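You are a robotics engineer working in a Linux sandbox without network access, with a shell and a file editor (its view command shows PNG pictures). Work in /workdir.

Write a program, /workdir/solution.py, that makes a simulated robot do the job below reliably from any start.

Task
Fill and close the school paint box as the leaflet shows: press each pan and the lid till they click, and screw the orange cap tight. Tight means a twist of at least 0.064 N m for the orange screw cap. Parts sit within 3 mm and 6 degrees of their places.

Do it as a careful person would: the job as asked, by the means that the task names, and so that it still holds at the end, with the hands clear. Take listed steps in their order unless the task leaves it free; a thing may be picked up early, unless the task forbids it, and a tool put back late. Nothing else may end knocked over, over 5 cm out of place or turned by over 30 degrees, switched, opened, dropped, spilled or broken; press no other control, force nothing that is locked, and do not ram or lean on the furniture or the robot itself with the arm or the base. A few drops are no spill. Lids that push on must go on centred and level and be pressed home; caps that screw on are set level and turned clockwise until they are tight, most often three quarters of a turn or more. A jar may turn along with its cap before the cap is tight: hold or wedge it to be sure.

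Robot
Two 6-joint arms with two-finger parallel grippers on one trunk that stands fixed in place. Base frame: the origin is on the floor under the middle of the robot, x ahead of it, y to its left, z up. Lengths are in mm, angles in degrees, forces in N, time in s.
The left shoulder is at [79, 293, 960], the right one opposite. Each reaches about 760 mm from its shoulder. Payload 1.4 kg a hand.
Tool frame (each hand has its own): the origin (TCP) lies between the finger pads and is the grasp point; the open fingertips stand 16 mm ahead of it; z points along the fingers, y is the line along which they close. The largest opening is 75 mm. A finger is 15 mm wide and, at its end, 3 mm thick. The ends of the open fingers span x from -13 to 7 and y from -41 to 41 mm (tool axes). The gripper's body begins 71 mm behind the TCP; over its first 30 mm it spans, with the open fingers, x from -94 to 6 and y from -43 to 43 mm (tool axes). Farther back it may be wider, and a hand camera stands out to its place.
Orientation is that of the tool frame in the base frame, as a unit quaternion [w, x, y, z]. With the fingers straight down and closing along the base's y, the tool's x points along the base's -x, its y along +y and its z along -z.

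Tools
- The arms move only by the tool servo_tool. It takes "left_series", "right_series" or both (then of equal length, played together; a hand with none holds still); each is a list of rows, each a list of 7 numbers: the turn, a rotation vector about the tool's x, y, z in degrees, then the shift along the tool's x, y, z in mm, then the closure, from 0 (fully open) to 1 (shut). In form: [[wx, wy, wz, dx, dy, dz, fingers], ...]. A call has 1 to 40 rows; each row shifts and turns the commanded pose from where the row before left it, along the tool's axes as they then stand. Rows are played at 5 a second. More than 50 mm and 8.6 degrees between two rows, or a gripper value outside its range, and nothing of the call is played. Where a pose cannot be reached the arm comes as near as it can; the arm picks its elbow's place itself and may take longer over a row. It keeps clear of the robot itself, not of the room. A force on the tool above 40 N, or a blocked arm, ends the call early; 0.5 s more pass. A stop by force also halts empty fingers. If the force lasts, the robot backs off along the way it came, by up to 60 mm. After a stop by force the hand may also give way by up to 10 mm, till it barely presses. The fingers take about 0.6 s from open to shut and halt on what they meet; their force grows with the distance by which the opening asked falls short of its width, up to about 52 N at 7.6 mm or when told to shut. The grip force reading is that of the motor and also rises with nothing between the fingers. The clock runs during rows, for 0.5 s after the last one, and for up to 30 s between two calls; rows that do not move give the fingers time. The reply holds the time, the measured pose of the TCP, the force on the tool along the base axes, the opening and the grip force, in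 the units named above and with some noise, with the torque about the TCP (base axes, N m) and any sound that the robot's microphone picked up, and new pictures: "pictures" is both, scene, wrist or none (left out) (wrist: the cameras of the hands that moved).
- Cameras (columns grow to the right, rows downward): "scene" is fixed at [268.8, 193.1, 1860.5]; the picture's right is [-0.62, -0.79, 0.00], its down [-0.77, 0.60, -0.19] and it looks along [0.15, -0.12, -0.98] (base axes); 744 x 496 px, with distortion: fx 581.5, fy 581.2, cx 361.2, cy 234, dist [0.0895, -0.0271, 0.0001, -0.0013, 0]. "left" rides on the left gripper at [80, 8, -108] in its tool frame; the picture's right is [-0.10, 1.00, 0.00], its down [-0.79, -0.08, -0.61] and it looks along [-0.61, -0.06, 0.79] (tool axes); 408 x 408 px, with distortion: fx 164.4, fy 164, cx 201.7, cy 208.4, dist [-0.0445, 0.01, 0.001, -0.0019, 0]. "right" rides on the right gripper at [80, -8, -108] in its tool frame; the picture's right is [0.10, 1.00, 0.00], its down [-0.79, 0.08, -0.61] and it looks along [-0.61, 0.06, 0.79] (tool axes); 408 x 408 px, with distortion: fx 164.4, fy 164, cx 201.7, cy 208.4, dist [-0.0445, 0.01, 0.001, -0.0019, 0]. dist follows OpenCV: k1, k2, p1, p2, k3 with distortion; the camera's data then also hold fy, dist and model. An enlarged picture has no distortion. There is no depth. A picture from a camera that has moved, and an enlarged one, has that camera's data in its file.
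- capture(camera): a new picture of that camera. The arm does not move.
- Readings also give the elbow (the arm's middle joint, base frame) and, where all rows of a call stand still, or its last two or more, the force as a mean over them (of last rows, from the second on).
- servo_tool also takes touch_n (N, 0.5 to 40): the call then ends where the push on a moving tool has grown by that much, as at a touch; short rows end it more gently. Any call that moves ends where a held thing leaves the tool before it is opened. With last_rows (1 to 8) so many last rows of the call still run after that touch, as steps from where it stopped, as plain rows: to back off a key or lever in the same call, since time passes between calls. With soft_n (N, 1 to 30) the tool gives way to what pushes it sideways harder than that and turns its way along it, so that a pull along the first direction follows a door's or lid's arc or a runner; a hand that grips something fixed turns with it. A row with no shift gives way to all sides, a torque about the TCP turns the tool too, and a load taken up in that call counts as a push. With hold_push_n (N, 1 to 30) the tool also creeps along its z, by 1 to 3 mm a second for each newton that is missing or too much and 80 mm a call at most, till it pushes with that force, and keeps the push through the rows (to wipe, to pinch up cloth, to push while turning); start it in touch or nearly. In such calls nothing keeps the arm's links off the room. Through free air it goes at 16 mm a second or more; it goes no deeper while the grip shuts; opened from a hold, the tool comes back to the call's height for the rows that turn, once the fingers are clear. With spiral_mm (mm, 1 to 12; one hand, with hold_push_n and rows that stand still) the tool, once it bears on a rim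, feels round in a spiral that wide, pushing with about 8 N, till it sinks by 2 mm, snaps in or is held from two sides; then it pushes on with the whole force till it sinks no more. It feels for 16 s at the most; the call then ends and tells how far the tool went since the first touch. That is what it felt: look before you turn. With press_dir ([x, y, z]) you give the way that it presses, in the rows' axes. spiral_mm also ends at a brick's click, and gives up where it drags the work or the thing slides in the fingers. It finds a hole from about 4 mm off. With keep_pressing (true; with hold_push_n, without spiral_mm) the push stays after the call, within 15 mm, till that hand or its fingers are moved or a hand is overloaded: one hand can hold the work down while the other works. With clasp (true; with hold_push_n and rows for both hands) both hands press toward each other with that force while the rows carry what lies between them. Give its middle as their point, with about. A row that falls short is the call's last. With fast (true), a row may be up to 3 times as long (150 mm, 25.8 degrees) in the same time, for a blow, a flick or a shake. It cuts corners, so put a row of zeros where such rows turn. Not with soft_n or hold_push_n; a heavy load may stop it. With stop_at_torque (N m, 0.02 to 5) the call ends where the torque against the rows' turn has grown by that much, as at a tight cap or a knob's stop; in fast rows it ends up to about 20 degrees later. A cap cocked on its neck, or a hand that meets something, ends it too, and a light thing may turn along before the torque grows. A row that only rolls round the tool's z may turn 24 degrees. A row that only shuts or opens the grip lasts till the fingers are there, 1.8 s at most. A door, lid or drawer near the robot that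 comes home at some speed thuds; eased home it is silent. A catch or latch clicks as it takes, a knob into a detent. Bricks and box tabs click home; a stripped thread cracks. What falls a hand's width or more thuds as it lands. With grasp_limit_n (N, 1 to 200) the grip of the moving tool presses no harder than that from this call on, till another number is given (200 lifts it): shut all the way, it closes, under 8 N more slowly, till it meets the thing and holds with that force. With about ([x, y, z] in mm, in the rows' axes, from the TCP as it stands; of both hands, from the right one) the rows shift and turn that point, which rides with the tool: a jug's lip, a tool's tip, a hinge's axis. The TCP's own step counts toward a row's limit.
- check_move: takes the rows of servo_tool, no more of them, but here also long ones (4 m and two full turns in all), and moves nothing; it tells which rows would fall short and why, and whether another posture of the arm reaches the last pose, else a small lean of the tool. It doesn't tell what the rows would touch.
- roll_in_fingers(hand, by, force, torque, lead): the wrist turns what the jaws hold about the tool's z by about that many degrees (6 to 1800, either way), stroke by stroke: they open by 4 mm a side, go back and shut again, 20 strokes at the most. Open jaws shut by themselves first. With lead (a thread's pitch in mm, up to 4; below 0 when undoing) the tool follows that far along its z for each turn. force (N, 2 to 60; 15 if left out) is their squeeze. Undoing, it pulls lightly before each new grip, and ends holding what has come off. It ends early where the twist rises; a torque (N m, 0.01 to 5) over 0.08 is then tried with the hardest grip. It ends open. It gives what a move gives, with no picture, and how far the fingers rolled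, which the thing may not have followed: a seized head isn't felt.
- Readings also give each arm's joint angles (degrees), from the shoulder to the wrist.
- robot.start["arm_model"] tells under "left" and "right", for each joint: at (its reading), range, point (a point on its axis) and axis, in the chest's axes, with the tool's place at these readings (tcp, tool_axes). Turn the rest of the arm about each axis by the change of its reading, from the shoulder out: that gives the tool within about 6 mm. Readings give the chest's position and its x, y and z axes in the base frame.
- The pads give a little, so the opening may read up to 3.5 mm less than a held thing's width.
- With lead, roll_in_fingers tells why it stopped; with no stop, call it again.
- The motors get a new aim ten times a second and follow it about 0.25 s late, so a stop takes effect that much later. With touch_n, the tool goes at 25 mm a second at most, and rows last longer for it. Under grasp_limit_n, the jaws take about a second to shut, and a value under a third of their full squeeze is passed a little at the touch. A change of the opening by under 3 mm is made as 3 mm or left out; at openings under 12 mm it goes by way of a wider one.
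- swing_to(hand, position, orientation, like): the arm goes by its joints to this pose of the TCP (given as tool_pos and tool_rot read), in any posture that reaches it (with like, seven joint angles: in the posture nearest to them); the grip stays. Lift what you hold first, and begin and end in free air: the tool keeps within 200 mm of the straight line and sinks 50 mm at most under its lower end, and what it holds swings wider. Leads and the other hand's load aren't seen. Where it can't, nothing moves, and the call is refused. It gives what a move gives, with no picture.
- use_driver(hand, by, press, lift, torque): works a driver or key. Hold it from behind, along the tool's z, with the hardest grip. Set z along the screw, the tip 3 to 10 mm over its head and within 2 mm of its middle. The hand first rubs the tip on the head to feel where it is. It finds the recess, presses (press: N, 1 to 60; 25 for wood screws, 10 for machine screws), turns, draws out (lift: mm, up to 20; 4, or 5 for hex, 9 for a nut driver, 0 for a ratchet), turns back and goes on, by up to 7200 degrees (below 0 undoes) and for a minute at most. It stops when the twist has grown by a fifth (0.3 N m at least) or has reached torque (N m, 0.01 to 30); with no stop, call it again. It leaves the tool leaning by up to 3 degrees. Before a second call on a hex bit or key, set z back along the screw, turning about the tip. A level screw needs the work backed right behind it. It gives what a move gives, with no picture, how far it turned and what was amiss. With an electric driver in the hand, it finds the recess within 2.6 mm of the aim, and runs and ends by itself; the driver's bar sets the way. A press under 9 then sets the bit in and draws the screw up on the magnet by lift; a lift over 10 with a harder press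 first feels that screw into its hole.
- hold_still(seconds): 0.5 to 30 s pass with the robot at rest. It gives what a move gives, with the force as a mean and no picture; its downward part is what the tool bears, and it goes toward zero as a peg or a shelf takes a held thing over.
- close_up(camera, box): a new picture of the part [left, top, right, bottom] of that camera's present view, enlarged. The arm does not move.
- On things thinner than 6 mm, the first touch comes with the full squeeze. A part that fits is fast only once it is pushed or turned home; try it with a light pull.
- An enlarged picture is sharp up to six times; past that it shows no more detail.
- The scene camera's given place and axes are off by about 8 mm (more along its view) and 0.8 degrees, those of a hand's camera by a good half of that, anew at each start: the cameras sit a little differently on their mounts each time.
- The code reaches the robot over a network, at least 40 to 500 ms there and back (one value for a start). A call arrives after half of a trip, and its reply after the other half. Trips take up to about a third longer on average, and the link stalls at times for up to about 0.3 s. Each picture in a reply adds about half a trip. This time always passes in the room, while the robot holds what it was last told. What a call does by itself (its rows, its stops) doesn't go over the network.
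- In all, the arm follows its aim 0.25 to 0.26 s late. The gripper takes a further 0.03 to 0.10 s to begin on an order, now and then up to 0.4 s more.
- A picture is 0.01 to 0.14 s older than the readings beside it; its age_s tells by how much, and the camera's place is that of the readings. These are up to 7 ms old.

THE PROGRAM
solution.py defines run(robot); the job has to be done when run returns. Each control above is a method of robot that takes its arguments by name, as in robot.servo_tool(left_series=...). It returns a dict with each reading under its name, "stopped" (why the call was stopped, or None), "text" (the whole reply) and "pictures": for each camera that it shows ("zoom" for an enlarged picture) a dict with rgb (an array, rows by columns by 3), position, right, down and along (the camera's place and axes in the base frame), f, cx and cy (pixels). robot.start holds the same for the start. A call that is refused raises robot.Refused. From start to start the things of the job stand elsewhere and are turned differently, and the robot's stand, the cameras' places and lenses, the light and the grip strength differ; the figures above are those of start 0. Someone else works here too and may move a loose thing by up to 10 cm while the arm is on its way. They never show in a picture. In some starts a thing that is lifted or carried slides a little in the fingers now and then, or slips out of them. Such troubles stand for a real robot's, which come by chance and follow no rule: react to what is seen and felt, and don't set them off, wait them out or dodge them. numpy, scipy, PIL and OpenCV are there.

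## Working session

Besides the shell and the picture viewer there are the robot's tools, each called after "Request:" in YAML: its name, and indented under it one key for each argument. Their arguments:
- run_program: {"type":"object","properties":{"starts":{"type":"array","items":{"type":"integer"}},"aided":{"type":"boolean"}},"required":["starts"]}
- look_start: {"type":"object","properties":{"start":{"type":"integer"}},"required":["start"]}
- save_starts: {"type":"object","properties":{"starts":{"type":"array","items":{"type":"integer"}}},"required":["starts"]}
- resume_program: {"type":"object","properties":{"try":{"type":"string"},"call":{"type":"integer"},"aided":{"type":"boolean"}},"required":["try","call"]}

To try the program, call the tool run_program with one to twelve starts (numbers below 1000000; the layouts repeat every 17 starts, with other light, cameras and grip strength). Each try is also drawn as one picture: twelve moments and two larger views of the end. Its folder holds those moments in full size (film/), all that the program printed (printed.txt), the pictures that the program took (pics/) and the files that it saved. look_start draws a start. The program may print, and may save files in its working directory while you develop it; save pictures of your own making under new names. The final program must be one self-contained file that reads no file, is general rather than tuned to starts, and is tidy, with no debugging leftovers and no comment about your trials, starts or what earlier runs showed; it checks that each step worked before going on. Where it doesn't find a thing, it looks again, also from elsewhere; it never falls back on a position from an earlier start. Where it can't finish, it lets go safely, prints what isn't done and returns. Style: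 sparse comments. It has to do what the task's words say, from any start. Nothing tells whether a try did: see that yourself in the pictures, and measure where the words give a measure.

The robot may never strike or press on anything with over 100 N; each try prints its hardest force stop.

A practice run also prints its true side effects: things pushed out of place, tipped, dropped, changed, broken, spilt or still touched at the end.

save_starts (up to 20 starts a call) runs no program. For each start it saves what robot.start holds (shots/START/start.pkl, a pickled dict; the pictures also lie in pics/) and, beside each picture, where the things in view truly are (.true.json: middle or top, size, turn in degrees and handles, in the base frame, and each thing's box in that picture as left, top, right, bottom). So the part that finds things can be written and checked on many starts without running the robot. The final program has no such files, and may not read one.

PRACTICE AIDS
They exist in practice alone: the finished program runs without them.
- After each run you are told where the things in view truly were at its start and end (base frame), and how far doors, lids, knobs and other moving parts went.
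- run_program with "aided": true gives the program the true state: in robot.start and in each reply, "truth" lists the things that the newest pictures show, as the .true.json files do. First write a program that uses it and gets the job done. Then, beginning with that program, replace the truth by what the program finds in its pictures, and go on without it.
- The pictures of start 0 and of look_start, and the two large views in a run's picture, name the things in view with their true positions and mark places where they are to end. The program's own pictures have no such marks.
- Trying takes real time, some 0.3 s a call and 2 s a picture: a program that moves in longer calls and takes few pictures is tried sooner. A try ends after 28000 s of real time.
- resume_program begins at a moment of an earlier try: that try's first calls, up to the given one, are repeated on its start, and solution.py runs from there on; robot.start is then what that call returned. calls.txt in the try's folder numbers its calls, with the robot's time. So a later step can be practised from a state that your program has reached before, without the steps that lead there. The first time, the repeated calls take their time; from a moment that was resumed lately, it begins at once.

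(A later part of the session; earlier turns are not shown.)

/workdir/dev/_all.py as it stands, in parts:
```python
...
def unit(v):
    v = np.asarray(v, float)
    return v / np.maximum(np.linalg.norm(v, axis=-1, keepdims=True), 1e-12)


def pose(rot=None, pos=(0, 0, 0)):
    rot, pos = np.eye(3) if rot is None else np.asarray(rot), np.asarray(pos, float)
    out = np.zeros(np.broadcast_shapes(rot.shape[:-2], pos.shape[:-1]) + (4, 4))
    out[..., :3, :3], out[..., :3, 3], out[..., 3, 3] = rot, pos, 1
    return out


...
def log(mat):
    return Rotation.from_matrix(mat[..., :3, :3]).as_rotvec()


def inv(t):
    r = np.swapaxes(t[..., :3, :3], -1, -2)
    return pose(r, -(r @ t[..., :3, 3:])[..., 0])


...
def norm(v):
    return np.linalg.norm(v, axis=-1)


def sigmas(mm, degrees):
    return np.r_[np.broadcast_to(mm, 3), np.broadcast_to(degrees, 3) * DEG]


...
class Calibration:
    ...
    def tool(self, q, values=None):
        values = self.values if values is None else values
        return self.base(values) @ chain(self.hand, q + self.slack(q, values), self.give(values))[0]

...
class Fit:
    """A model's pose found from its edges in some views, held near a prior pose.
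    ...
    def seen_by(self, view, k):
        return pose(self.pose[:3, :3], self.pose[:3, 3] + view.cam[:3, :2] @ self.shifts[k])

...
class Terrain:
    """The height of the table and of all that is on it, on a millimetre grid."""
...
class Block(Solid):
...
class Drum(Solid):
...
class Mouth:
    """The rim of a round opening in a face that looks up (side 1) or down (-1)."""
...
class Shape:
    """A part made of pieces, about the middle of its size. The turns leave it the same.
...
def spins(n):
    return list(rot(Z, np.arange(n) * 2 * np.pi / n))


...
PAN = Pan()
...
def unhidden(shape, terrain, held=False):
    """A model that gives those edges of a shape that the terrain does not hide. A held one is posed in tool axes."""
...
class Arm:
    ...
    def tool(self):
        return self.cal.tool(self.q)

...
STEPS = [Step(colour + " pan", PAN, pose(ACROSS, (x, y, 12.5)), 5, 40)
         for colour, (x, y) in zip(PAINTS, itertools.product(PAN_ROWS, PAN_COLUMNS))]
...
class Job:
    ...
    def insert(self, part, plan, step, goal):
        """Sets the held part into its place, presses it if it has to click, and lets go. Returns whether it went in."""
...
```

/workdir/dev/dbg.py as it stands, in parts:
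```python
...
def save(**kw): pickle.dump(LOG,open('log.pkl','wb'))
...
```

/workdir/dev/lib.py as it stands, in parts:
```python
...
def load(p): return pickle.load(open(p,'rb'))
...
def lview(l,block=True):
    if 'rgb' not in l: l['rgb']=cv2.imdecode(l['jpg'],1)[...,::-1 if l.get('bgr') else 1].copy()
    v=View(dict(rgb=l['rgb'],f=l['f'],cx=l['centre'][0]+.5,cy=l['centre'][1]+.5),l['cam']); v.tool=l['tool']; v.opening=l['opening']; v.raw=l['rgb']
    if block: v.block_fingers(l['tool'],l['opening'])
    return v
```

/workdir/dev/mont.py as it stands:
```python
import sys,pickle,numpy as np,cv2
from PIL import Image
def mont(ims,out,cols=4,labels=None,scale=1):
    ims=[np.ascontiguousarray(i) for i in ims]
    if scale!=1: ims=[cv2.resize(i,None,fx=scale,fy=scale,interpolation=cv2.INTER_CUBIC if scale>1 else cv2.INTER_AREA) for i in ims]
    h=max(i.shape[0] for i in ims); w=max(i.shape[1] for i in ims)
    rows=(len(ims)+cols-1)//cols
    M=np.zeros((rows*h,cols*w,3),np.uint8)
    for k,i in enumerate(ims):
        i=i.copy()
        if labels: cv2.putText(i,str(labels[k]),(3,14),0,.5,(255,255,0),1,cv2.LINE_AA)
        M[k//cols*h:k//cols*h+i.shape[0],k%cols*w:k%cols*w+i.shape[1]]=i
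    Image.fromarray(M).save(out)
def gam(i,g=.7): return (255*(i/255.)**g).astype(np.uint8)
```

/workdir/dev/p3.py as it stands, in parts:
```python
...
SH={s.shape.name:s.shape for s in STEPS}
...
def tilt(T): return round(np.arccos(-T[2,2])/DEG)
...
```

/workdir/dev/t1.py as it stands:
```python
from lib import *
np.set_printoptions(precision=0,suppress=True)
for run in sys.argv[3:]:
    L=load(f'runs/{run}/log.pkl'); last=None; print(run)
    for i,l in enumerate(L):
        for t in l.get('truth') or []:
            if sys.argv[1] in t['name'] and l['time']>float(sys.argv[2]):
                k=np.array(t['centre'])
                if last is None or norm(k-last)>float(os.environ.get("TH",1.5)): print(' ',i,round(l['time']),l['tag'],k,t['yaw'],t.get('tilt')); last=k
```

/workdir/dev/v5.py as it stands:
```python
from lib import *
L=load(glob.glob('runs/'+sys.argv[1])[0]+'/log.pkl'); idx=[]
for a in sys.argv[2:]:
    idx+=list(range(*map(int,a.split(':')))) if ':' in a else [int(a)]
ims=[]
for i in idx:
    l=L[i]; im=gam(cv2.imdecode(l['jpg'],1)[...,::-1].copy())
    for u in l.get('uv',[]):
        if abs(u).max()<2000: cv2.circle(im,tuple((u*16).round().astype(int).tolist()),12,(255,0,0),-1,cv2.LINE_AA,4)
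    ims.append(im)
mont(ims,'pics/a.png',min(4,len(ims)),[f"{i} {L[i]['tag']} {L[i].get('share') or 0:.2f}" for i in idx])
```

```bash
cd /workdir; cat > dev/q4.py <<'E'
from lib import *
np.set_printoptions(precision=1,suppress=True)
run,name,a,b=sys.argv[1],sys.argv[2],int(sys.argv[3]),int(sys.argv[4])
L=load(f'runs/{run}/log.pkl')
fin=[t for l in L for t in l.get('truth') or [] if name in t['name']][-1]; print(fin)
for i in range(a,b):
    l=L[i]
    for t in l.get('truth') or []:
        if name in t['name'] and 'part' in l: print(i,np.array(t['centre'])-fin['centre'],t['yaw'],t.get('tilt'),'seen',l['part'][:3,3])
E
python dev/q4.py 030_start70 pink 164 229; awk '/===== purple/,/===== blue/' runs/030_start96/trace.txt | grep  'plan\|track\|bring i\|inserted\|taken' | cut -c1-150
```

```text
{'name': 'pink paint pan', 'centre': [618.0, 25.0, 764.0], 'size': [22.0, 32.0, 15.0], 'yaw': -90.0, 'tilt': 0, 'foot_top_z': [756.0, 771.0]}
166 [-3. -4. 15.] -90.0 1 seen [ 44.1 -18.9  27. ]
168 [-4. -2.  9.] -89.0 1 seen [ 43.2 -17.8  21.2]
170 [-4.  0.  8.] -89.0 1 seen [ 42.5 -15.5  20.8]
172 [-2.  1.  4.] -89.0 1 seen [ 44.5 -15.2  16.9]
174 [-5.  0.  4.] -89.0 1 seen [ 42.  -16.   16.9]
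176 [-5.  1.  4.] -88.0 1 seen [ 42.2 -15.3  16.9]
178 [-4.  1.  4.] -88.0 1 seen [ 42.5 -15.2  16.9]
180 [-6.  1.  5.] -88.0 1 seen [ 41.2 -15.2  17. ]
182 [-4.  1.  4.] -88.0 1 seen [ 42.6 -15.2  17. ]
184 [-4.  2.  5.] -88.0 1 seen [ 42.3 -14.8  17. ]
187 [-5.  2. 10.] -88.0 1 seen [ 42.2 -13.9  22.7]
189 [-5.  1.  9.] -88.0 0 seen [ 41.9 -15.1  21.2]
191 [-5.  1.  7.] -88.0 0 seen [ 41.7 -15.4  19.5]
193 [-5.  1.  7.] -88.0 0 seen [ 41.7 -15.7  19.8]
195 [-3.  2.  5.] -89.0 1 seen [ 44.  -14.6  17.3]
197 [-3.  1.  5.] -89.0 1 seen [ 44.2 -15.2  17.3]
199 [-4.  0.  5.] -88.0 1 seen [ 42.4 -15.9  17.3]
201 [-5. -1.  5.] -88.0 1 seen [ 41.8 -16.9  17.4]
203 [-3.  1.  5.] -88.0 1 seen [ 43.6 -15.6  17.4]
205 [-5.  0.  5.] -89.0 1 seen [ 41.9 -16.8  17.2]
207 [-5.  1.  5.] -89.0 1 seen [ 42.2 -15.6  17.3]
210 [-5.  0. 12.] -89.0 0 seen [ 41.2 -16.3  24.1]
212 [-3.  1.  9.] -89.0 1 seen [ 43.2 -15.   21.7]
214 [-4.  1.  8.] -89.0 1 seen [ 42.3 -15.7  20.4]
216 [-1.  3.  5.] -89.0 1 seen [ 46.1 -13.2  17.2]
218 [-2.  2.  5.] -89.0 1 seen [ 44.3 -14.9  17.4]
220 [-6. -1.  5.] -89.0 1 seen [ 40.8 -17.4  17.4]
222 [-3.  1.  5.] -89.0 1 seen [ 43.5 -15.2  17.4]
224 [-5.  1.  5.] -89.0 1 seen [ 42.  -15.4  17.4]
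226 [-5.  0.  5.] -89.0 1 seen [ 41.5 -16.   17.5]
228 [-3.  2.  5.] -89.0 1 seen [ 43.3 -14.6  17.4]
[663|184] plan right at [ -70.5 -211.1    8.4] w 22.0 tilt 0 cost 12.9 g [-0.   0.  13.4] askew 0 margin 16
[672|185]    track find<take 0.91 84 [ 0.9 -2.3 -0.1 -0.3 -0.5 -0.2] open 36.3
[676|186]    track find<take 0.94 76 [-0.   0.7 -0.4 -0.7 -0.4 -0. ] open 36.3
[678|187]    track find<take 0.92 76 [-0.5  1.4 -0.4 -0.   0.   0.1] open 36.3
[679|188]    track find<take 0.92 76 [-0.4  1.1 -0.7 -0.   0.1  0.1] open 36.3
[682|189]  taken 21.1 paint [37. 22. 55.]
[701|192] plan left at [-129.7 -249.5    8.7] w 22.0 tilt 47 cost 8.8 g [ 0.   8.1 14.5] askew 0 margin 39
[711|193]    track find<take 0.87 76 [ 0.2 -1.1 -0.2  1.8  0.5 -0.1] open 35.7
[714|194]    track find<take 0.79 76 [ 0.6 -1.4 -0.4 -0.   0.5  0.2] open 35.7
[717|195]    track find<take 0.59 76 [ 0.3 -2.6  1.2 -4.6 -1.6 -1. ] open 35.7
[720|196]    track find<take 0.73 67 [-0.4  7.8 -0.2  4.1  1.7  0.8] open 35.7
[723|197]  taken 20.8 paint [44. 27. 64.]
[723|197]  bring insert [ 42.  -44.   41.5] tilt 48 up [0. 0. 1.]
[849|260] **  inserted purple pan False [-169.3 -210.9   -4.    -0.5    0.3  -75. ]
[869|263] plan left at [-143.3  -95.2    8.4] w 22.0 tilt 37 cost 8.8 g [ 0.  11.9 14.7] askew 0 margin 56
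[873|264]    track find<take 0.95 76 [-0.   1.   0.4  0.6  0.  -0.1] open 36.1
[876|265]    track find<take 0.9 76 [-2.  -1.   0.5  0.  -0.1 -0.2] open 36.1
[880|266]    track find<take 0.77 76 [ 0.2  1.9 -0.1 -0.1 -0.   0.1] open 36.1
[884|267]    track find<take 0.73 76 [ 0.6 -0.2 -0.1 -0.  -0.1 -0. ] open 36.1
[887|268]  taken 20.8 paint [44. 30. 61.]
[903|271] plan left at [-141.4  -59.     8.2] w 22.0 tilt 37 cost 8.8 g [ 0.  11.9 14.7] askew 0 margin 52
[908|272]    track find<take 0.93 76 [-0.4  0.1  0.3 -0.1 -0.3 -0.3] open 35.9
[912|273]    track find<take 0.87 76 [-0.8 -0.1  0.2  0.  -0.  -0.1] open 35.9
[916|274]    track find<take 0.7 76 [ 0.2  0.1 -0.2 -0.2 -0.2 -0. ] open 35.9
[919|275]  taken 20.8 paint [43. 28. 62.]
[919|275]  bring insert [ 42.  -44.   41.5] tilt 37 up [0. 0. 1.]
[950|287]  inserted purple pan True [0. 0. 0. 0. 0. 0.]
```

```bash
cd /workdir; sed -n '/^def unhidden/,$p' src/45_search.py; sed -n '/^def track/,/^def [a-z]/p' src/45_search.py | head -60; sed -n '1,216p' src/40_shapes.py | sed -n '/^class Shape/,$p'
```

```text
def unhidden(shape, terrain, held=False):
    """A model that gives those edges of a shape that the terrain does not hide. A held one is posed in tool axes."""
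    def model(view, place):
        edges, closing = shape.edges(view, place), place[1, :3]
        edges.points = edges.points - held * shape.squash * np.outer(edges.points @ closing, closing)
        points, eye = apply(view.frame @ place, edges.points), apply(view.frame, [view.eye])
        path = points[:, None] + unit(eye - points)[:, None] * np.arange(2, 30, 3)[:, None]
        return edges[terrain.clearance(path) > 0]
    return model


def seat_fit(shape, terrain, views, place):
    """How well a part shows right at a place, going only by those of its edges whose look is known."""
    def model(view, _):
        edges = unhidden(shape, terrain)(view, place)
        return edges[edges.sign != 0]
    return Fit(model, views, place, sigmas((0.7, 0.7, 1.2), 1.2), (3, 2, 1.5, 1, 0.7))


def track(shape, view, place, spread, axis, model, reach=12):
    """Finds a part near where it was, when it may have shifted, and turned a little about an axis."""
    reaches = (4, 3, 2, 1, 0.7) if shape in SKETCHES else (9, 6, 4, 3, 2, 1)
    fits = [Fit(model, [view], place, spread, reaches)]
    if fits[0].share < 0.85:
        if shape in SKETCHES:
            ways = rot(axis, np.arange(-24, 25, 6) * DEG) @ place[:3, :3]
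            scores, shifts = Patch(view, place[:3, 3]).scan(SKETCHES[shape], ways, reach)
            starts = [pose(ways[k], place[:3, 3] + shifts[k]) for k in np.argsort(-scores)[:2]]
        else:
            starts = [moved(place, (0, 0, 0, *axis * angle * DEG)) for angle in (-18, -12, -6, 6, 12, 18)]
            starts += [moved(place, way * reach * 0.7) for way in spins(6) @ view.cam[:3, 0]]
        fits += [Fit(model, [view], start, 2 * spread, reaches, place) for start in starts]
    return max(fits, key=lambda fit: fit.merit)
def track(shape, view, place, spread, axis, model, reach=12):
    """Finds a part near where it was, when it may have shifted, and turned a little about an axis."""
    reaches = (4, 3, 2, 1, 0.7) if shape in SKETCHES else (9, 6, 4, 3, 2, 1)
    fits = [Fit(model, [view], place, spread, reaches)]
    if fits[0].share < 0.85:
        if shape in SKETCHES:
            ways = rot(axis, np.arange(-24, 25, 6) * DEG) @ place[:3, :3]
            scores, shifts = Patch(view, place[:3, 3]).scan(SKETCHES[shape], ways, reach)
            starts = [pose(ways[k], place[:3, 3] + shifts[k]) for k in np.argsort(-scores)[:2]]
        else:
            starts = [moved(place, (0, 0, 0, *axis * angle * DEG)) for angle in (-18, -12, -6, 6, 12, 18)]
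            starts += [moved(place, way * reach * 0.7) for way in spins(6) @ view.cam[:3, 0]]
        fits += [Fit(model, [view], start, 2 * spread, reaches, place) for start in starts]
    return max(fits, key=lambda fit: fit.merit)
class Shape:
    """A part made of pieces, about the middle of its size. The turns leave it the same.

    It is held by its first piece, which the grip makes narrower by the share squash.
    """

    def __init__(self, name, size, pieces, turns, squash=0.0):
        self.name, self.half, self.pieces, self.turns = name, np.divide(size, 2), pieces, np.array(turns)
        self.squash = squash
        self.corners = corners(-self.half, self.half)
        self.rim = np.concatenate([np.linspace(a, b, int(norm(a - b) / 15) + 2) for a, b in itertools.combinations(self.corners, 2)
                                   if np.sum(a != b) == 1])
        self.solids = [piece for piece in pieces if not isinstance(piece, Mouth)]
        self.hulls = [piece.hull() for piece in self.solids]

    def outline(self, eye):
        parts = []
        for piece in self.pieces:
            *fields, seen = piece.outline(eye)
            for other in self.pieces:
                if other is not piece:
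                    seen = seen & ~other.hides(eye[..., None, :], fields[0])
            parts.append((*fields, seen))
        return [np.concatenate(field, eye.ndim - 1) for field in zip(*parts)]

    def edges(self, view, place):
        *fields, seen = self.outline((view.eye - place[:3, 3]) @ place[:3, :3])
        return Edges(*fields)[seen]

    def hides(self, place, eye, points):
        start, ends = (eye - place[:3, 3]) @ place[:3, :3], (points - place[:3, 3]) @ place[:3, :3]
        return np.any([piece.hides(start, ends) for piece in self.pieces], 0)


class Pan(Shape):
    """A white body with a cake of paint on top. The rim around the cake is brighter than what borders on it."""

    def __init__(self):
        body, cake = Block((22, 32, 13.5), 1.2, -0.75), Block((19.6, 29.6, 1.5), 0.7, 6.75)
        upper, foot = body.a[:, 2] + body.b[:, 2] > 0, cake.a[:, 2] + cake.b[:, 2] < 0
        body.sign, body.creased, cake.creased = upper * 1, ~upper, False
        cake.base[foot] += (cake.a + cake.b)[foot] * cake.radius
        cake.radius = cake.radius * ~foot
        super().__init__("pan", (22, 32, 15), [body, cake], spins(2))

    def outline(self, eye):
        points, along, out, sign, blur, seen = super().outline(eye)
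        body, eye = self.pieces[0], eye[..., None, :]
        beside = points + 0.6 * out
        on_rim = body.hides(eye, eye + 2 * (beside - eye)) & (np.arange(seen.shape[-1]) >= len(body.base))
        return points, along, out, np.where(on_rim, -1, sign), blur, seen


def spins(n):
    return list(rot(Z, np.arange(n) * 2 * np.pi / n))


ANY_WAY_UP = spins(2) + [turn @ rot(X, np.pi) for turn in spins(2)]
PAN = Pan()
WELL = Shape("well", (34, 34, 25.3), [Block((34, 34, 18), 3.9, -3.65), Drum(24, 7.3, 0.3, 9), Mouth(21.3, 12.65, 1)], spins(4))
DABBER = Shape("dabber", (36, 26, 18), [Block((36, 26, 18), 2.8, vivid=True)], ANY_WAY_UP, 0.17)
ERASER = Shape("eraser", (40, 18, 15), [Block((40, 18, 15), 2, vivid=True)], ANY_WAY_UP, 0.03)
CAP = Shape("cap", (31.7, 31.7, 12), [Drum(31.7, 12, 1.4, vivid=True)], spins(24))
BRUSH = Shape("brush", (9, 9, 152), [Lathe(((-76, 2.7), (-60, 3.5), (-40, 4.3), (34, 4.3), (45, 3.8), (56, 3.5), (62, 4.1),
                                             (66, 3.5), (71, 2.5), (76, 0.6)), (-76, 34, 56))], spins(24))
LID = Shape("lid", (150, 240, 35.4), [Block((12, 60, 14), 2, 24.7), Shell((149.8, 239.8, 35.4), 0.3, 0, 4)], spins(2))
```

```bash
cd /workdir; cat > dev/q5.py <<'E'
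from p3 import *
R=[]
for run in sorted(glob.glob('runs/027*')+glob.glob('runs/03*')):
    try: L=load(run+'/log.pkl')
    except Exception: continue
    for i,l in enumerate(L):
        if l['tag']=='check_hold<take' and l.get('shape')=='pan':
            F=[]; j=i-1
            while L[j]['tag']=='find<take': F.insert(0,L[j]); j-=1
            H=[l]; last=None; j=i+1
            while j<len(L) and L[j]['tag'].startswith(('check_hold<b','check_hold<o','check_hold<i','sight_box<<','sight_box<o')):
                if L[j]['tag'].startswith('check_hold'): H.append(L[j])
                if 'part' in L[j]: last=L[j]
                j+=1
            if last is None: continue
            step=[s for s in STEPS if s.name==last['step']][0]
            if abs(last['part'][2,3]-13.6)>1.2 or norm(last['part'][:2,3]-step.goal[:2,3])>4: continue
            true=(inv(last['vtool'])@np.r_[step.goal[:2,3],13.6,1])[:3]
            R.append(dict(run=run[5:],i=i,F=[{k:f[k] for k in f if k not in('truth','uv')} for f in F],H=[{k:f[k] for k in f if k not in('truth','uv')} for f in H[:5]],true=true,hold=last['hold'],tilt=tilt(F[-1]['tool'])))
pickle.dump(R,open('dev/holds.pkl','wb')); print(len(R))
E
python dev/q5.py; cat > dev/q6.py <<'E'
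from p3 import *
R=load('dev/holds.pkl'); T=Terrain(); out=[]
for r in R:
    eye=r['H'][0]['fcam'][:3,3]; s=unit(r['true']-eye); e=lambda p:(p[:3,3]-r['true'])@s
    row=[r['tilt'],e(r['hold']),e(r['H'][0]['start'])]
    vs=[]
    for h in r['H']:
        v=lview(h); v.cam,v.frame=h['fcam'],v.tool; vs.append(v)
    m=unhidden(PAN,T,True); sp=np.diag(sigmas(1,2)**2)+25*np.outer(np.r_[s,0,0,0],np.r_[s,0,0,0])
    row.append(e(Fit(m,vs,r['hold'],sp,(1.5,1,.7,.7)).pose))
    m=unhidden(PAN,T); fs=[lview(f) for f in r['F']]; tool=inv(fs[-1].tool)
    row.append(e(tool@Fit(m,fs[-1:],r['F'][-1]['pose'],sigmas(10,2),(2,1,.7,.7)).pose))
    row.append(e(tool@Fit(m,fs[:1],r['F'][0]['pose'],sigmas(10,2),(2,1,.7,.7)).pose))
    pr=r['F'][0]['start']
    for sz,sl in((1,.5),(3,.5),(1,1.)):
        f=Fit(m,fs,r['F'][-1]['pose'],sigmas((5,5,sz),(2,2,5)),(4,3,2,1,.7),pr,sl); row.append(e(tool@f.seen_by(fs[-1],len(fs)-1)))
    out.append(row)
    for x in r['F']+r['H']: x.pop('rgb')
out=np.array(out); np.set_printoptions(precision=2)
print('final first heldonly lastfind firstfind multi(1,.5) (3,.5) (1,1)')
for lo,hi in ((0,12),(12,26),(26,34),(34,41),(41,60)):
    k=(out[:,0]>=lo)&(out[:,0]<hi); print(lo,hi,k.sum(),out[k,1:].mean(0),out[k,1:].std(0))
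np.save('dev/q6.npy',out)
E
time python dev/q6.py
```

```text
221
final first heldonly lastfind firstfind multi(1,.5) (3,.5) (1,1)
0 12 49 [0.13 0.22 0.02 0.38 0.06 0.26 0.24 0.25] [0.51 0.51 0.57 0.87 0.89 0.81 0.82 0.8 ]
12 26 67 [0.29 0.38 0.27 0.53 0.36 0.46 0.43 0.45] [0.53 0.7  0.53 0.98 0.98 0.9  0.94 0.91]
26 34 43 [0.5  0.67 0.09 0.66 0.64 0.62 0.59 0.61] [0.7  0.82 0.6  0.72 0.69 0.6  0.61 0.58]
34 41 42 [0.71 0.86 0.03 0.72 0.24 0.31 0.27 0.29] [0.94 1.07 0.5  1.23 0.63 0.73 0.73 0.75]
41 60 20 [ 1.61  1.72 -0.27  1.69  0.21  0.9   0.91  0.92] [0.84 0.83 0.42 1.32 0.92 0.93 0.94 0.94]
real	1m11.580s
user	1m11.466s
sys	0m0.252s
```

```bash
cd /workdir; cat > dev/q5.py <<'E'
from p3 import *
R=[]; ZS=dict(pan=13.6,well=16.5,cap=30.4,eraser=11.4,dabber=13,brush=16.4,lid=27.3)
for run in sorted(glob.glob('runs/02[5-9]*')+glob.glob('runs/03*')):
    try: L=load(run+'/log.pkl')
    except Exception: continue
    for i,l in enumerate(L):
        if l['tag']=='check_hold<take' and 'shape' in l:
            H=[l]; last=None; j=i+1
            while j<len(L) and L[j]['tag'].startswith(('check_hold<b','check_hold<o','check_hold<i','sight_box<<','sight_box<o')):
                if L[j]['tag'].startswith('check_hold'): H.append(L[j])
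                if 'part' in L[j]: last=L[j]
                j+=1
            if last is None or 'vtool' not in last: continue
            step=[s for s in STEPS if s.name==last['step']][0]; z=ZS[l['shape']]
            if abs(last['part'][2,3]-z)>2.2 or norm(last['part'][:2,3]-step.goal[:2,3])>4: continue
            true=(inv(last['vtool'])@np.r_[step.goal[:2,3],z,1])[:3]
            if norm(H[-1]['first'][:3,3]-H[0]['first'][:3,3])>0: continue
            R.append(dict(run=run[5:],i=i,shape=l['shape'],H=[{k:f[k] for k in f if k not in('truth','uv')} for f in H[:5]],true=true,hold=last['hold'],tilt=tilt(last['vtool'])))
pickle.dump(R,open('dev/holds.pkl','wb')); print(len(R))
E
python dev/q5.py; cat > dev/q6.py <<'E'
from p3 import *
R=load('dev/holds.pkl'); T=Terrain(); out=[]
for r in R:
    eye=r['H'][0]['fcam'][:3,3]; s=unit(r['true']-eye); e=lambda p:(p[:3,3]-r['true'])@s
    row=[r['tilt'],e(r['hold'])]
    vs=[]
    for h in r['H']:
        v=lview(h); v.cam,v.frame=h['fcam'],v.tool; vs.append(v)
    m=unhidden(SH[r['shape']],T,True); first=r['H'][0]['first']; across=np.r_[np.cross(Y,s),0,0,0]; al=np.r_[s*(1,0,1),0,0,0]
    for sg in (1,2,4):
        sp=np.diag(sigmas(.4,(.7,2.5,.7))**2)+np.outer(across,across)+sg**2*np.outer(al,al); h=first
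        for n in range(1,4): h=Fit(m,vs[:n],h,sp,(1.5,1,.7),first).pose
        row.append(e(h))
    out.append(row)
    for x in r['H']: x.pop('rgb')
out=np.array(out); np.set_printoptions(precision=2); sh=np.array([r['shape'] for r in R])
for n in SH:
  for lo,hi in ((0,26),(26,41),(41,60)):
    k=(out[:,0]>=lo)&(out[:,0]<hi)&(sh==n)
    if k.any(): print(n,lo,hi,k.sum(),out[k,1:].mean(0),out[k,1:].std(0),abs(out[k,1:]).max(0))
E
time python dev/q6.py
```

```text
330
pan 0 26 127 [0.27 0.25 0.24 0.24] [0.62 0.56 0.57 0.6 ] [2.12 1.83 1.67 1.7 ]
pan 26 41 90 [0.57 0.38 0.25 0.24] [0.83 0.54 0.48 0.65] [2.45 2.61 2.55 3.63]
pan 41 60 20 [1.61 0.8  0.22 0.06] [0.84 0.5  0.41 0.61] [2.85 2.01 1.26 1.68]
well 0 26 6 [-1.23 -1.46 -1.51 -1.53] [0.6  0.4  0.37 0.36] [1.82 1.94 1.98 2.  ]
well 26 41 6 [-0.83 -1.22 -1.39 -1.44] [0.56 0.37 0.35 0.36] [1.8  1.78 1.99 2.09]
well 41 60 4 [ 0.12 -0.7  -1.2  -1.54] [0.42 0.26 0.61 0.98] [0.65 1.03 2.03 3.04]
cap 0 26 7 [0.84 0.62 0.49 0.44] [0.4  0.28 0.27 0.29] [1.45 1.2  1.03 0.98]
cap 26 41 11 [0.58 0.44 0.33 0.26] [0.52 0.54 0.59 0.67] [1.21 1.44 1.57 1.68]
brush 0 26 17 [-0.46 -0.53 -0.64 -0.71] [0.48 0.56 0.65 0.74] [1.64 2.22 2.66 2.87]
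brush 26 41 1 [-0.91 -1.17 -1.44 -1.68] [0. 0. 0. 0.] [0.91 1.17 1.44 1.68]
eraser 0 26 10 [-0.24  0.31  0.67  0.83] [0.81 0.88 0.93 0.95] [1.54 1.61 2.09 2.35]
eraser 26 41 4 [0.71 1.59 2.1  2.29] [0.04 0.29 0.47 0.52] [0.79 1.86 2.6  2.84]
dabber 0 26 10 [0.03 0.3  0.43 0.54] [0.45 0.56 0.71 0.83] [0.95 1.36 1.88 2.06]
dabber 26 41 3 [0.54 1.36 1.8  1.95] [0.42 0.44 0.77 0.87] [1.12 1.92 2.87 3.16]
lid 0 26 5 [0.15 0.14 0.16 0.17] [0.63 0.65 0.64 0.65] [1.11 1.3  1.32 1.33]
lid 26 41 9 [0.39 0.17 0.06 0.02] [0.74 0.6  0.52 0.52] [1.85 1.1  0.91 0.92]
real	0m53.703s
user	0m52.515s
sys	0m1.375s
```

```bash
cd /workdir; cat > dev/q7.py <<'E'
from p3 import *
R=[r for r in load('dev/holds.pkl') if r['shape']=='well']; T=Terrain(); np.set_printoptions(precision=2)
for r in R:
    r['vs']=[]
    for h in r['H'][:3]:
        v=lview(h); v.cam,v.frame=h['fcam'],v.tool; r['vs'].append(v)
def W(b=34,rad=3.9,n=24,m=21.3,h=18): return Shape("well", (34, 34, 25.3), [Block((b, b, h), rad, -3.65), Drum(n, 7.3, 0.3, 9), Mouth(m, 12.65, 1)], spins(4))
for kw in ({},dict(b=34.4),dict(rad=3),dict(rad=2),dict(n=24.6),dict(n=23.4),dict(m=22),dict(h=18.4),dict(b=34.3,n=24.3)):
    m=unhidden(W(**kw),T,True); o=[]
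    for r in R:
        eye=r['H'][0]['fcam'][:3,3]; s=unit(r['true']-eye); first=r['H'][0]['first']; across=np.r_[np.cross(Y,s),0,0,0]; al=np.r_[s*(1,0,1),0,0,0]
        sp=np.diag(sigmas(.4,(.7,2.5,.7))**2)+np.outer(across,across)+16*np.outer(al,al)
        f=Fit(m,r['vs'],first,sp,(1.5,1.5,1,.7,.7),first); d=f.pose[:3,3]-r['true']; o.append((d@s,d@across[:3],f.share))
    o=np.array(o); print(kw,o.mean(0),o.std(0))
E
python dev/q7.py; python dev/v5.py 030_start71 296 297 298 300 301 302 303 304
```

```text
{} [-1.44 -1.13  0.68] [0.47 0.42 0.06]
{'b': 34.4} [-0.27 -1.22  0.66] [0.78 0.45 0.07]
{'rad': 3} [-0.45 -1.25  0.68] [0.55 0.44 0.06]
{'rad': 2} [ 0.75 -1.39  0.68] [0.67 0.48 0.06]
{'n': 24.6} [-1.1  -1.1   0.66] [0.58 0.47 0.04]
{'n': 23.4} [-1.74 -1.16  0.66] [0.83 0.39 0.07]
{'m': 22} [-1.36 -1.11  0.65] [0.42 0.41 0.05]
{'h': 18.4} [-1.23 -1.17  0.68] [0.7  0.44 0.05]
{'b': 34.3, 'n': 24.3} [-0.3  -1.19  0.67] [0.61 0.46 0.06]
```

View /workdir/pics/a.png

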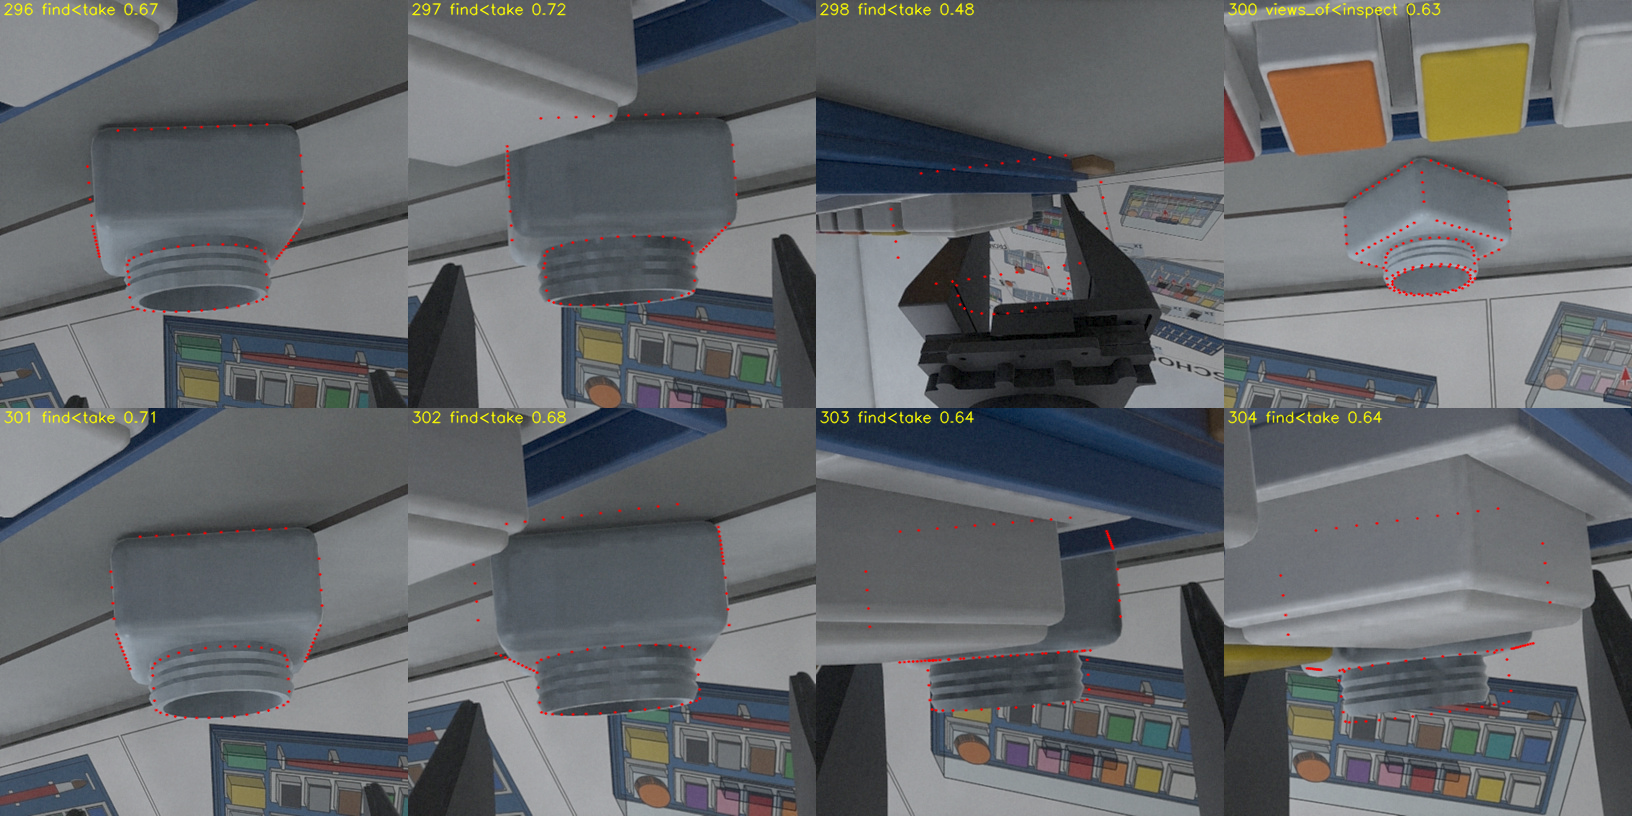

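```bash
cd /workdir; grep -v 'hold \|slid\|box [lr]\|line_up' runs/030_start78/trace.txt | awk '/===== red/,0' | cut -c1-160 | head -130; python dev/t1.py pink 0 030_start78
```

```text
[512|139] ===== red pan cpu 34 [208, 208]
[512|139] plan left at [-178.9 -295.3   -3.7] w 22.0 tilt 23 cost 4.9 g [ 0.   4.4 17. ] askew 0 margin 10
[516|140]    track find<take 0.95 76 [ 1.7 -0.4  0.2  0.8  0.5  0. ] open 36.1
[519|141]    track find<take 0.9 76 [-1.8 -0.1  0.6  0.4  0.2  0.1] open 36.1
[524|142]    track find<take 0.86 76 [-2.2 -0.8  1.1 -0.4 -0.2 -0.2] open 36.1
[525|143]    track find<take 0.83 76 [-1.2 -0.1  1.1 -0.1 -0.1  0. ] open 36.1
[528|144]  taken 21.1 paint [63. 19. 20.]
[528|144]  bring put_down [-105.  -107.    33.5] tilt 15 up [0.  0.1 1. ]
[533|145]   let_go 38.0 [-1.6  0.   5.9] [6. 9. 1.] at [-104.4 -104.8   36.2] yaw -45 w 21.1
[538|145] plan left at [-101.6 -107.7    9.5] w 32.0 tilt 16 cost 4.1 g [ 3. -0. 16.] askew 0 margin 14
[542|146]    track find<take 0.63 84 [ -0.1   7.2   4.9  -0.3  -7.4 -10. ] open 46.0
[542|147]    track find<take 0.68 84 [ -0.4   7.1   4.3   0.3  -8.5 -10.2] open 46.0
[542|147] ** replan
[542|147] plan left at [-102.  -100.6   13.8] w 32.0 tilt 8 cost 3.9 g [ 3.  -0.  17.5] askew 0 margin 12
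[548|148]    track find<take 0.4 84 [ 0.6 -0.4 -0.3  2.8 -1.2  1.7] open 46.0
[548|149]    track find<take 0.51 84 [ 1.1  0.1 -0.7  8.1 -7.1  1.6] open 46.0
[552|150]    track find<take 0.37 84 [-0.2 -0.4  3.7  0.7  0.3  0.5] open 46.0
[552|150] ** SETBACK red pan the part is not where it was take transfer fit_in
[553|150]  look_again pan [-102.  -100.6   13.8]
[558|152]   identify [-102.  -100.6    6. ] ('pan', 0.98, array([-100. , -101.1,   13.3]), 46)
[558|152] plan right at [-100.  -101.1   13.3] w 32.0 tilt 14 cost 8.5 g [-10.    0.    7.6] askew 0 margin 36
[568|153]    track find<take 0.99 84 [-0.7 -1.  -0.6 -3.2  2.8 -1.1] open 47.2
[570|154]    track find<take 0.93 84 [ 0.4  0.2 -0.4 -0.1 -1.  -0.6] open 47.2
[575|155]    track find<take 0.99 65 [ 0.5  1.1  0.2 -0.3 -0.4 -0.4] open 47.2
[576|156]    track find<take 0.98 65 [-1.4  0.7  0.5 -0.2 -0.   0.1] open 47.2
[579|157]  taken 31.2 paint []
[579|157]  bring put_down [-105.  -107.    34.1] tilt 46 up [-0.3 -0.   1. ]
[584|158]   let_go 48.0 [-0.1  0.1  2.4] [-1. -2. -5.] at [-106.4 -105.6   29. ] yaw 45 w 31.2
[590|158]  look_again pan [-100.8 -100.5   10.1]
[601|160]   identify [-100.8 -100.5    6. ] ('pan', 0.72, array([-95.1, -95.4,  11.7]), 85)
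[601|160] plan right at [-95.1 -95.4  11.7] w 32.0 tilt 55 cost 11.3 g [ 8.2 -0.  13.5] askew 0 margin 34
[611|161]    track find<take 0.54 84 [-1.2  0.3  0.9 -1.2  0.2  0.3] open 40.0
[611|162]    track find<take 0.56 84 [-1.2  0.2  0.9 -1.1 -0.1 -0.7] open 40.0
[614|163]    track find<take 0.41 84 [-5.7 -5.7  1.5  2.3  1.7 -0.1] open 40.0
[614|163] ** SETBACK red pan the part is not where it was take transfer fit_in
[615|163]  look_again pan [-95.1 -95.4  11.7]
[626|165]   identify [-95.1 -95.4   6. ] ('pan', 0.84, array([-93.9, -94.2,  11.7]), 92)
[626|165] plan left at [-93.9 -94.2  11.7] w 32.0 tilt 24 cost 13.1 g [20.5  0.   3.7] askew 0 margin 10
[633|166]    track find<take 0.83 69 [-0.2  2.1  1.   6.  -7.   0.8] open 47.5
[635|167]    track find<take 0.86 72 [-0.4 -1.3 -0.1 -5.3  6.  -0.8] open 47.5
[640|168]    track find<take 0.74 69 [-0.1  1.  -0.  -0.1  0.4 -0.1] open 47.5
[644|169]    track find<take 0.74 69 [-0.5 -1.   0.3  0.1  0.1 -0.3] open 47.5
[647|170]  taken 30.9 paint []
[647|170]  bring put_down [-105. -107.   36.] tilt 38 up [ 0.5 -0.   0.9]
[653|171]   let_go 48.0 [ 0.4 -2.8  1.7] [6. 6. 4.] at [-112.5 -114.5   33.7] yaw -135 w 30.9
[658|171]  look_again pan [-102.4 -104.2   12. ]
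[663|173]   identify [-102.4 -104.2    6. ] ('pan', 0.97, array([-100.1, -102.2,   13.3]), 61)
[663|173] plan right at [-100.1 -102.2   13.3] w 32.0 tilt 6 cost 9.6 g [-16.    0.    3.7] askew 0 margin 18
[673|174]    track find<take 0.96 65 [ 0.3 -0.8 -0.6 -0.3 -0.8 -0.5] open 47.1
[677|175]    track find<take 0.62 63 [ 0.4  1.7 -1.5  2.7 -2.  -3.5] open 47.1
[682|176]    track find<take 0.86 59 [ 0.5 -0.   0.2 -1.4  1.4  3.5] open 47.1
[686|177]    track find<take 0.93 60 [-0.5  0.5 -0.4 -1.   0.6  0.7] open 47.1
[689|178]  taken 30.9 paint []
[689|178]  bring put_down [-105.  -107.    35.1] tilt 46 up [-0.4 -0.   0.9]
[694|179]   let_go 48.0 [-0.3 -0.1  2.7] [ 1.  1. -2.] at [-112.9 -111.9   29. ] yaw 45 w 30.9
[699|179]  look_again pan [-102.  -100.9   11.1]
[710|181]   identify [-102.  -100.9    6. ] ('pan', 0.9, array([-95.7, -87.7,  12.5]), 90)
[710|181] plan left at [-95.7 -87.7  12.5] w 32.0 tilt 15 cost 12.5 g [11.1  0.  -1.9] askew 0 margin 3
[718|182]    track find<take 0.89 72 [-0.3  1.2 -0.7 -0.5  0.8 -0. ] open 45.9
[722|183]    track find<take 0.76 72 [-1.2 -0.5 -0.5  0.3 -0.7  0.5] open 45.9
[726|184]    track find<take 0.84 72 [-1.3 -0.9 -1.  -0.2  0.7 -0.6] open 45.9
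[730|185]    track find<take 0.9 72 [ 0.2 -1.3 -0.5 -0.2 -0.  -0.1] open 45.8
[733|186]  taken 30.9 paint []
[733|186]  bring put_down [-105.  -107.    36.7] tilt 37 up [ 0.6 -0.   0.8]
[739|187]   let_go 48.0 [-0.9  0.6  4.5] [ 3. 14.  5.] at [-108.1 -109.6   30.5] yaw -135 w 30.9
[744|187]  look_again pan [-101.7 -102.9   12.7]
[748|189]   identify [-101.7 -102.9    6. ] ('pan', 0.97, array([-99. , -91.5,  12.5]), 90)
[748|189] plan left at [-99.  -91.5  12.5] w 32.0 tilt 8 cost 13.0 g [-11.4  -0.   -0.4] askew 0 margin 13
[754|190]    track find<take 0.97 71 [-0.6  0.2  0.2  0.5 -0.   0.1] open 47.5
[758|191]    track find<take 0.94 71 [-1.  -1.4  0.   0.1  0.2 -0.2] open 47.5
[762|192]    track find<take 0.94 71 [ 0.1 -0.1  0.1 -0.   0.1 -0.1] open 47.5
[766|193]    track find<take 0.92 71 [-0.2  0.1 -0.1  0.  -0.   0. ] open 47.5
[769|194]  taken 31.3 paint []
[769|194]  bring put_down [-105.  -149.    36.6] tilt 44 up [-0.6  0.   0.8]
[778|195]   let_go 48.0 [-1.1  0.3  2.6] [ 8.  1. -2.] at [ -99.6 -138.4   20. ] yaw -120 w 31.3
[783|195]  look_again pan [-104.1 -146.2   12.6]
[789|197]   identify [-104.1 -146.2    6. ] ('pan', 0.93, array([-100.9, -140. ,    8.7]), 0)
[789|197] plan left at [-100.9 -140.     8.7] w 32.0 tilt 15 cost 5.0 g [ 3.  -0.  17.5] askew 0 margin 22
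[793|198]    track find<take 0.99 84 [ 1.   0.8 -0.1 -0.  -0.4  0.2] open 46.0
[796|199]    track find<take 0.99 84 [ 0.1 -0.   0.2  0.   0.   0. ] open 46.0
[798|200]    track find<take 0.97 84 [-0.2 -0.  -0.1  0.   0.1  0. ] open 46.0
[801|201]  taken 31.1 paint [76. 18. 19.]
[801|201]  bring insert [42.  12.  41.5] tilt 15 up [0. 0. 1.]
[823|213]   offset feel_in [-0.3  0.3 -0.8  0.   0.2 -0. ] F [1.3 0.6 1.5]
[826|213]   !! left ['follow', 'press', 'insert'] ['heard: snap']
[826|213]   pressed clicks 4 [ 1.5 -0.3 13.9] [ 8.  8. -5.]
[826|213]   let_go 42.0 [ 1.5 -0.3 13.9] [ 8.  8. -5.] at [39.5 16.9 25.5] yaw 89 w 31.1
[831|213]  inserted red pan True [0. 0. 0. 0. 0. 0.]
[831|213] ===== pink pan cpu 51 [235, 235]
[831|213] plan right at [  64.1 -400.7    9.3] w 22.0 tilt 15 cost 8.0 g [ 0.  3. 13.] askew 0 margin 25
[839|214]    track find<take 0.99 76 [ 0.7 -1.2 -0.3 -0.1  0.7 -0.2] open 36.0
[842|215]    track find<take 0.97 76 [ 0.5 -0.6 -1.   0.   0.1 -0. ] open 36.0
[846|216]    track find<take 0.9 76 [ 1.   0.9 -1.1  0.1 -0.   0. ] open 36.0
[849|217]  taken 21.1 paint [91. 51. 67.]
[849|217]  bring put_down [-105.  -107.    33.5] tilt 8 up [-0.   0.1  1. ]
[855|218]   let_go 38.0 [4.4 4.3 5.4] [-10.   8.  -7.] at [-105.7 -104.5   36.8] yaw -45 w 21.1
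[860|218]  look_again pan [-105.  -105.2    9.5]
[872|220]   identify [-105.  -105.2    6. ] ('pan', 0.7, array([-97.4, -91.2,  12.7]), 90)
[872|220] plan left at [-97.4 -91.2  12.7] w 32.0 tilt 45 cost 9.2 g [ 8.1  0.  13. ] askew 0 margin 29
[877|221]    track find<take 0.48 84 [-1.5 -1.3 -0.4 -1.2  2.1 -0.2] open 47.2
[877|222]    track find<take 0.56 84 [-1.1 -1.  -0.2 -3.3  4.8 -0.3] open 47.2
[881|223]    track find<take 0.46 84 [ 0.1  0.4 -0.2 -0.6  0.8 -0.1] open 47.2
[881|223] ** SETBACK pink pan the part is not where it was take transfer fit_in
[883|223]  look_again pan [-97.4 -91.2  12.7]
[889|225]   identify [-97.4 -91.2   6. ] ('pan', 0.71, array([-97.2, -91.4,  12.1]), 90)
[889|225] plan right at [-97.2 -91.4  12.1] w 32.0 tilt 45 cost 10.1 g [ 8.1  0.  13. ] askew 0 margin 45
[899|226]    track find<take 0.55 84 [-2.  -0.6  0.5 -4.1  5.   0.2] open 45.1
[899|227]    track find<take 0.56 84 [-1.7 -0.5  0.5 -3.4  4.2  0.3] open 45.1
[902|228]    track find<take 0.5 84 [-0.4 -1.7  0.4 -1.1  1.1 -0.3] open 45.1
[905|229]    track find<take 0.55 84 [-3.4 -2.6  1.3 -0.2 -0.1 -1.1] open 45.1
[909|230]    track find<take 0.54 84 [-4.1 -1.3  1.6 -0.1 -0.2 -0.5] open 45.1
[912|231]  taken 30.9 paint []
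[912|231]  bring put_down [-123.  -185.    32.9] tilt 38 up [ 0.1 -0.   1. ]
[920|232]   let_go 48.0 [-1.5 -1.1  2.9] [-7.  5. -2.] at [-122.5 -189.9   28.2] yaw -75 w 30.9
[925|232] plan right at [-124.3 -183.5    8.9] w 32.0 tilt 1 cost 7.8 g [-1.5  0.  13.3] askew 0 margin 32
[931|233]    track find<take 0.86 84 [-0.4 -0.3  1.6  7.4  1.5 -0.2] open 45.0
[935|234]    track find<take 0.86 72 [-0.  -0.7  0.3  0.1  0.6  0.3] open 45.0
[939|235]    track find<take 0.73 72 [-0.5  0.4 -1.  -0.1  0.6  0.3] open 45.0
[942|236]  taken 31.1 paint [87. 86. 88.]
[942|236]  bring put_down [-105.  -149.    31.5] tilt 7 up [0. 0. 1.]
[948|237]   let_go 48.0 [0.9 1.2 4. ] [5. 3. 0.] at [-107.1 -150.3   20.9] yaw 60 w 31.1
[953|237] plan left at [-106.2 -148.8    7.5] w 32.0 tilt 15 cost 4.3 g [ 3.   0.  17.5] askew 0 margin 21
[962|238]    track find<take 0.77 84 [ 0.9 -1.8  3.   0.1 -0.5  0. ] open 45.1
[964|239]    track find<take 0.77 84 [-1.9 -1.8  3.   0.1 -0.2 -0.3] open 45.1
[969|240]    track find<take 0.69 84 [-0.4 -0.5  3.5  0.5  0.2  0.1] open 45.1
[970|241]    track find<take 0.7 84 [-0.5 -0.5  2.9 -0.1 -0.   0. ] open 45.1
[973|242]  taken 30.8 paint [83. 83. 85.]
[973|242]  bring insert [ 42.  -16.   41.5] tilt 15 up [0. 0. 1.]
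[994|254]   offset feel_in [-2.2  0.8 -7.1  0.2  0.5  0.2] F [-1.6  0.1  3.1]
[998|256]   offset feel_in [ 0.3  0.3 -2.2  0.2  0.3  0.2] F [-3.1  0.   1.6]
030_start78
  0 4 find_fingers<start_up [ 590. -260.  759.] 93.0 0
  217 849 check_hold<take [ 587. -262.  779.] 94.0 2
  218 852 check_hold<bring [418.  35. 785.] 46.0 6
  219 869 views_of<inspect [428.  49. 763.] 37.0 90
  231 912 check_hold<take [428.  46. 790.] -136.0 90
  232 917 check_hold<bring [401. -43. 780.] 105.0 166
  233 931 find<take [402. -44. 759.] 105.0 180
  236 942 check_hold<take [399. -46. 783.] 106.0 179
  237 944 check_hold<bring [421. -10. 784.] 60.0 179
  238 962 find<take [420. -10. 759.] 60.0 180
  242 973 check_hold<take [419. -10. 783.] 60.0 179
  243 975 check_hold<bring [569. 128. 790.] 90.0 179
  245 980 check_hold<offset [569. 123. 769.] 90.0 179
  249 986 check_hold<offset [567. 123. 767.] 90.0 179
  253 994 check_hold<offset [570. 123. 769.] 90.0 179
  255 998 check_hold<offset [568. 123. 764.] 90.0 179
  257 1013 sight_box<poke [567. 124. 763.] 90.0 180
  342 1328 sight_box<views_of [569. 123. 763.] 90.0 180
```

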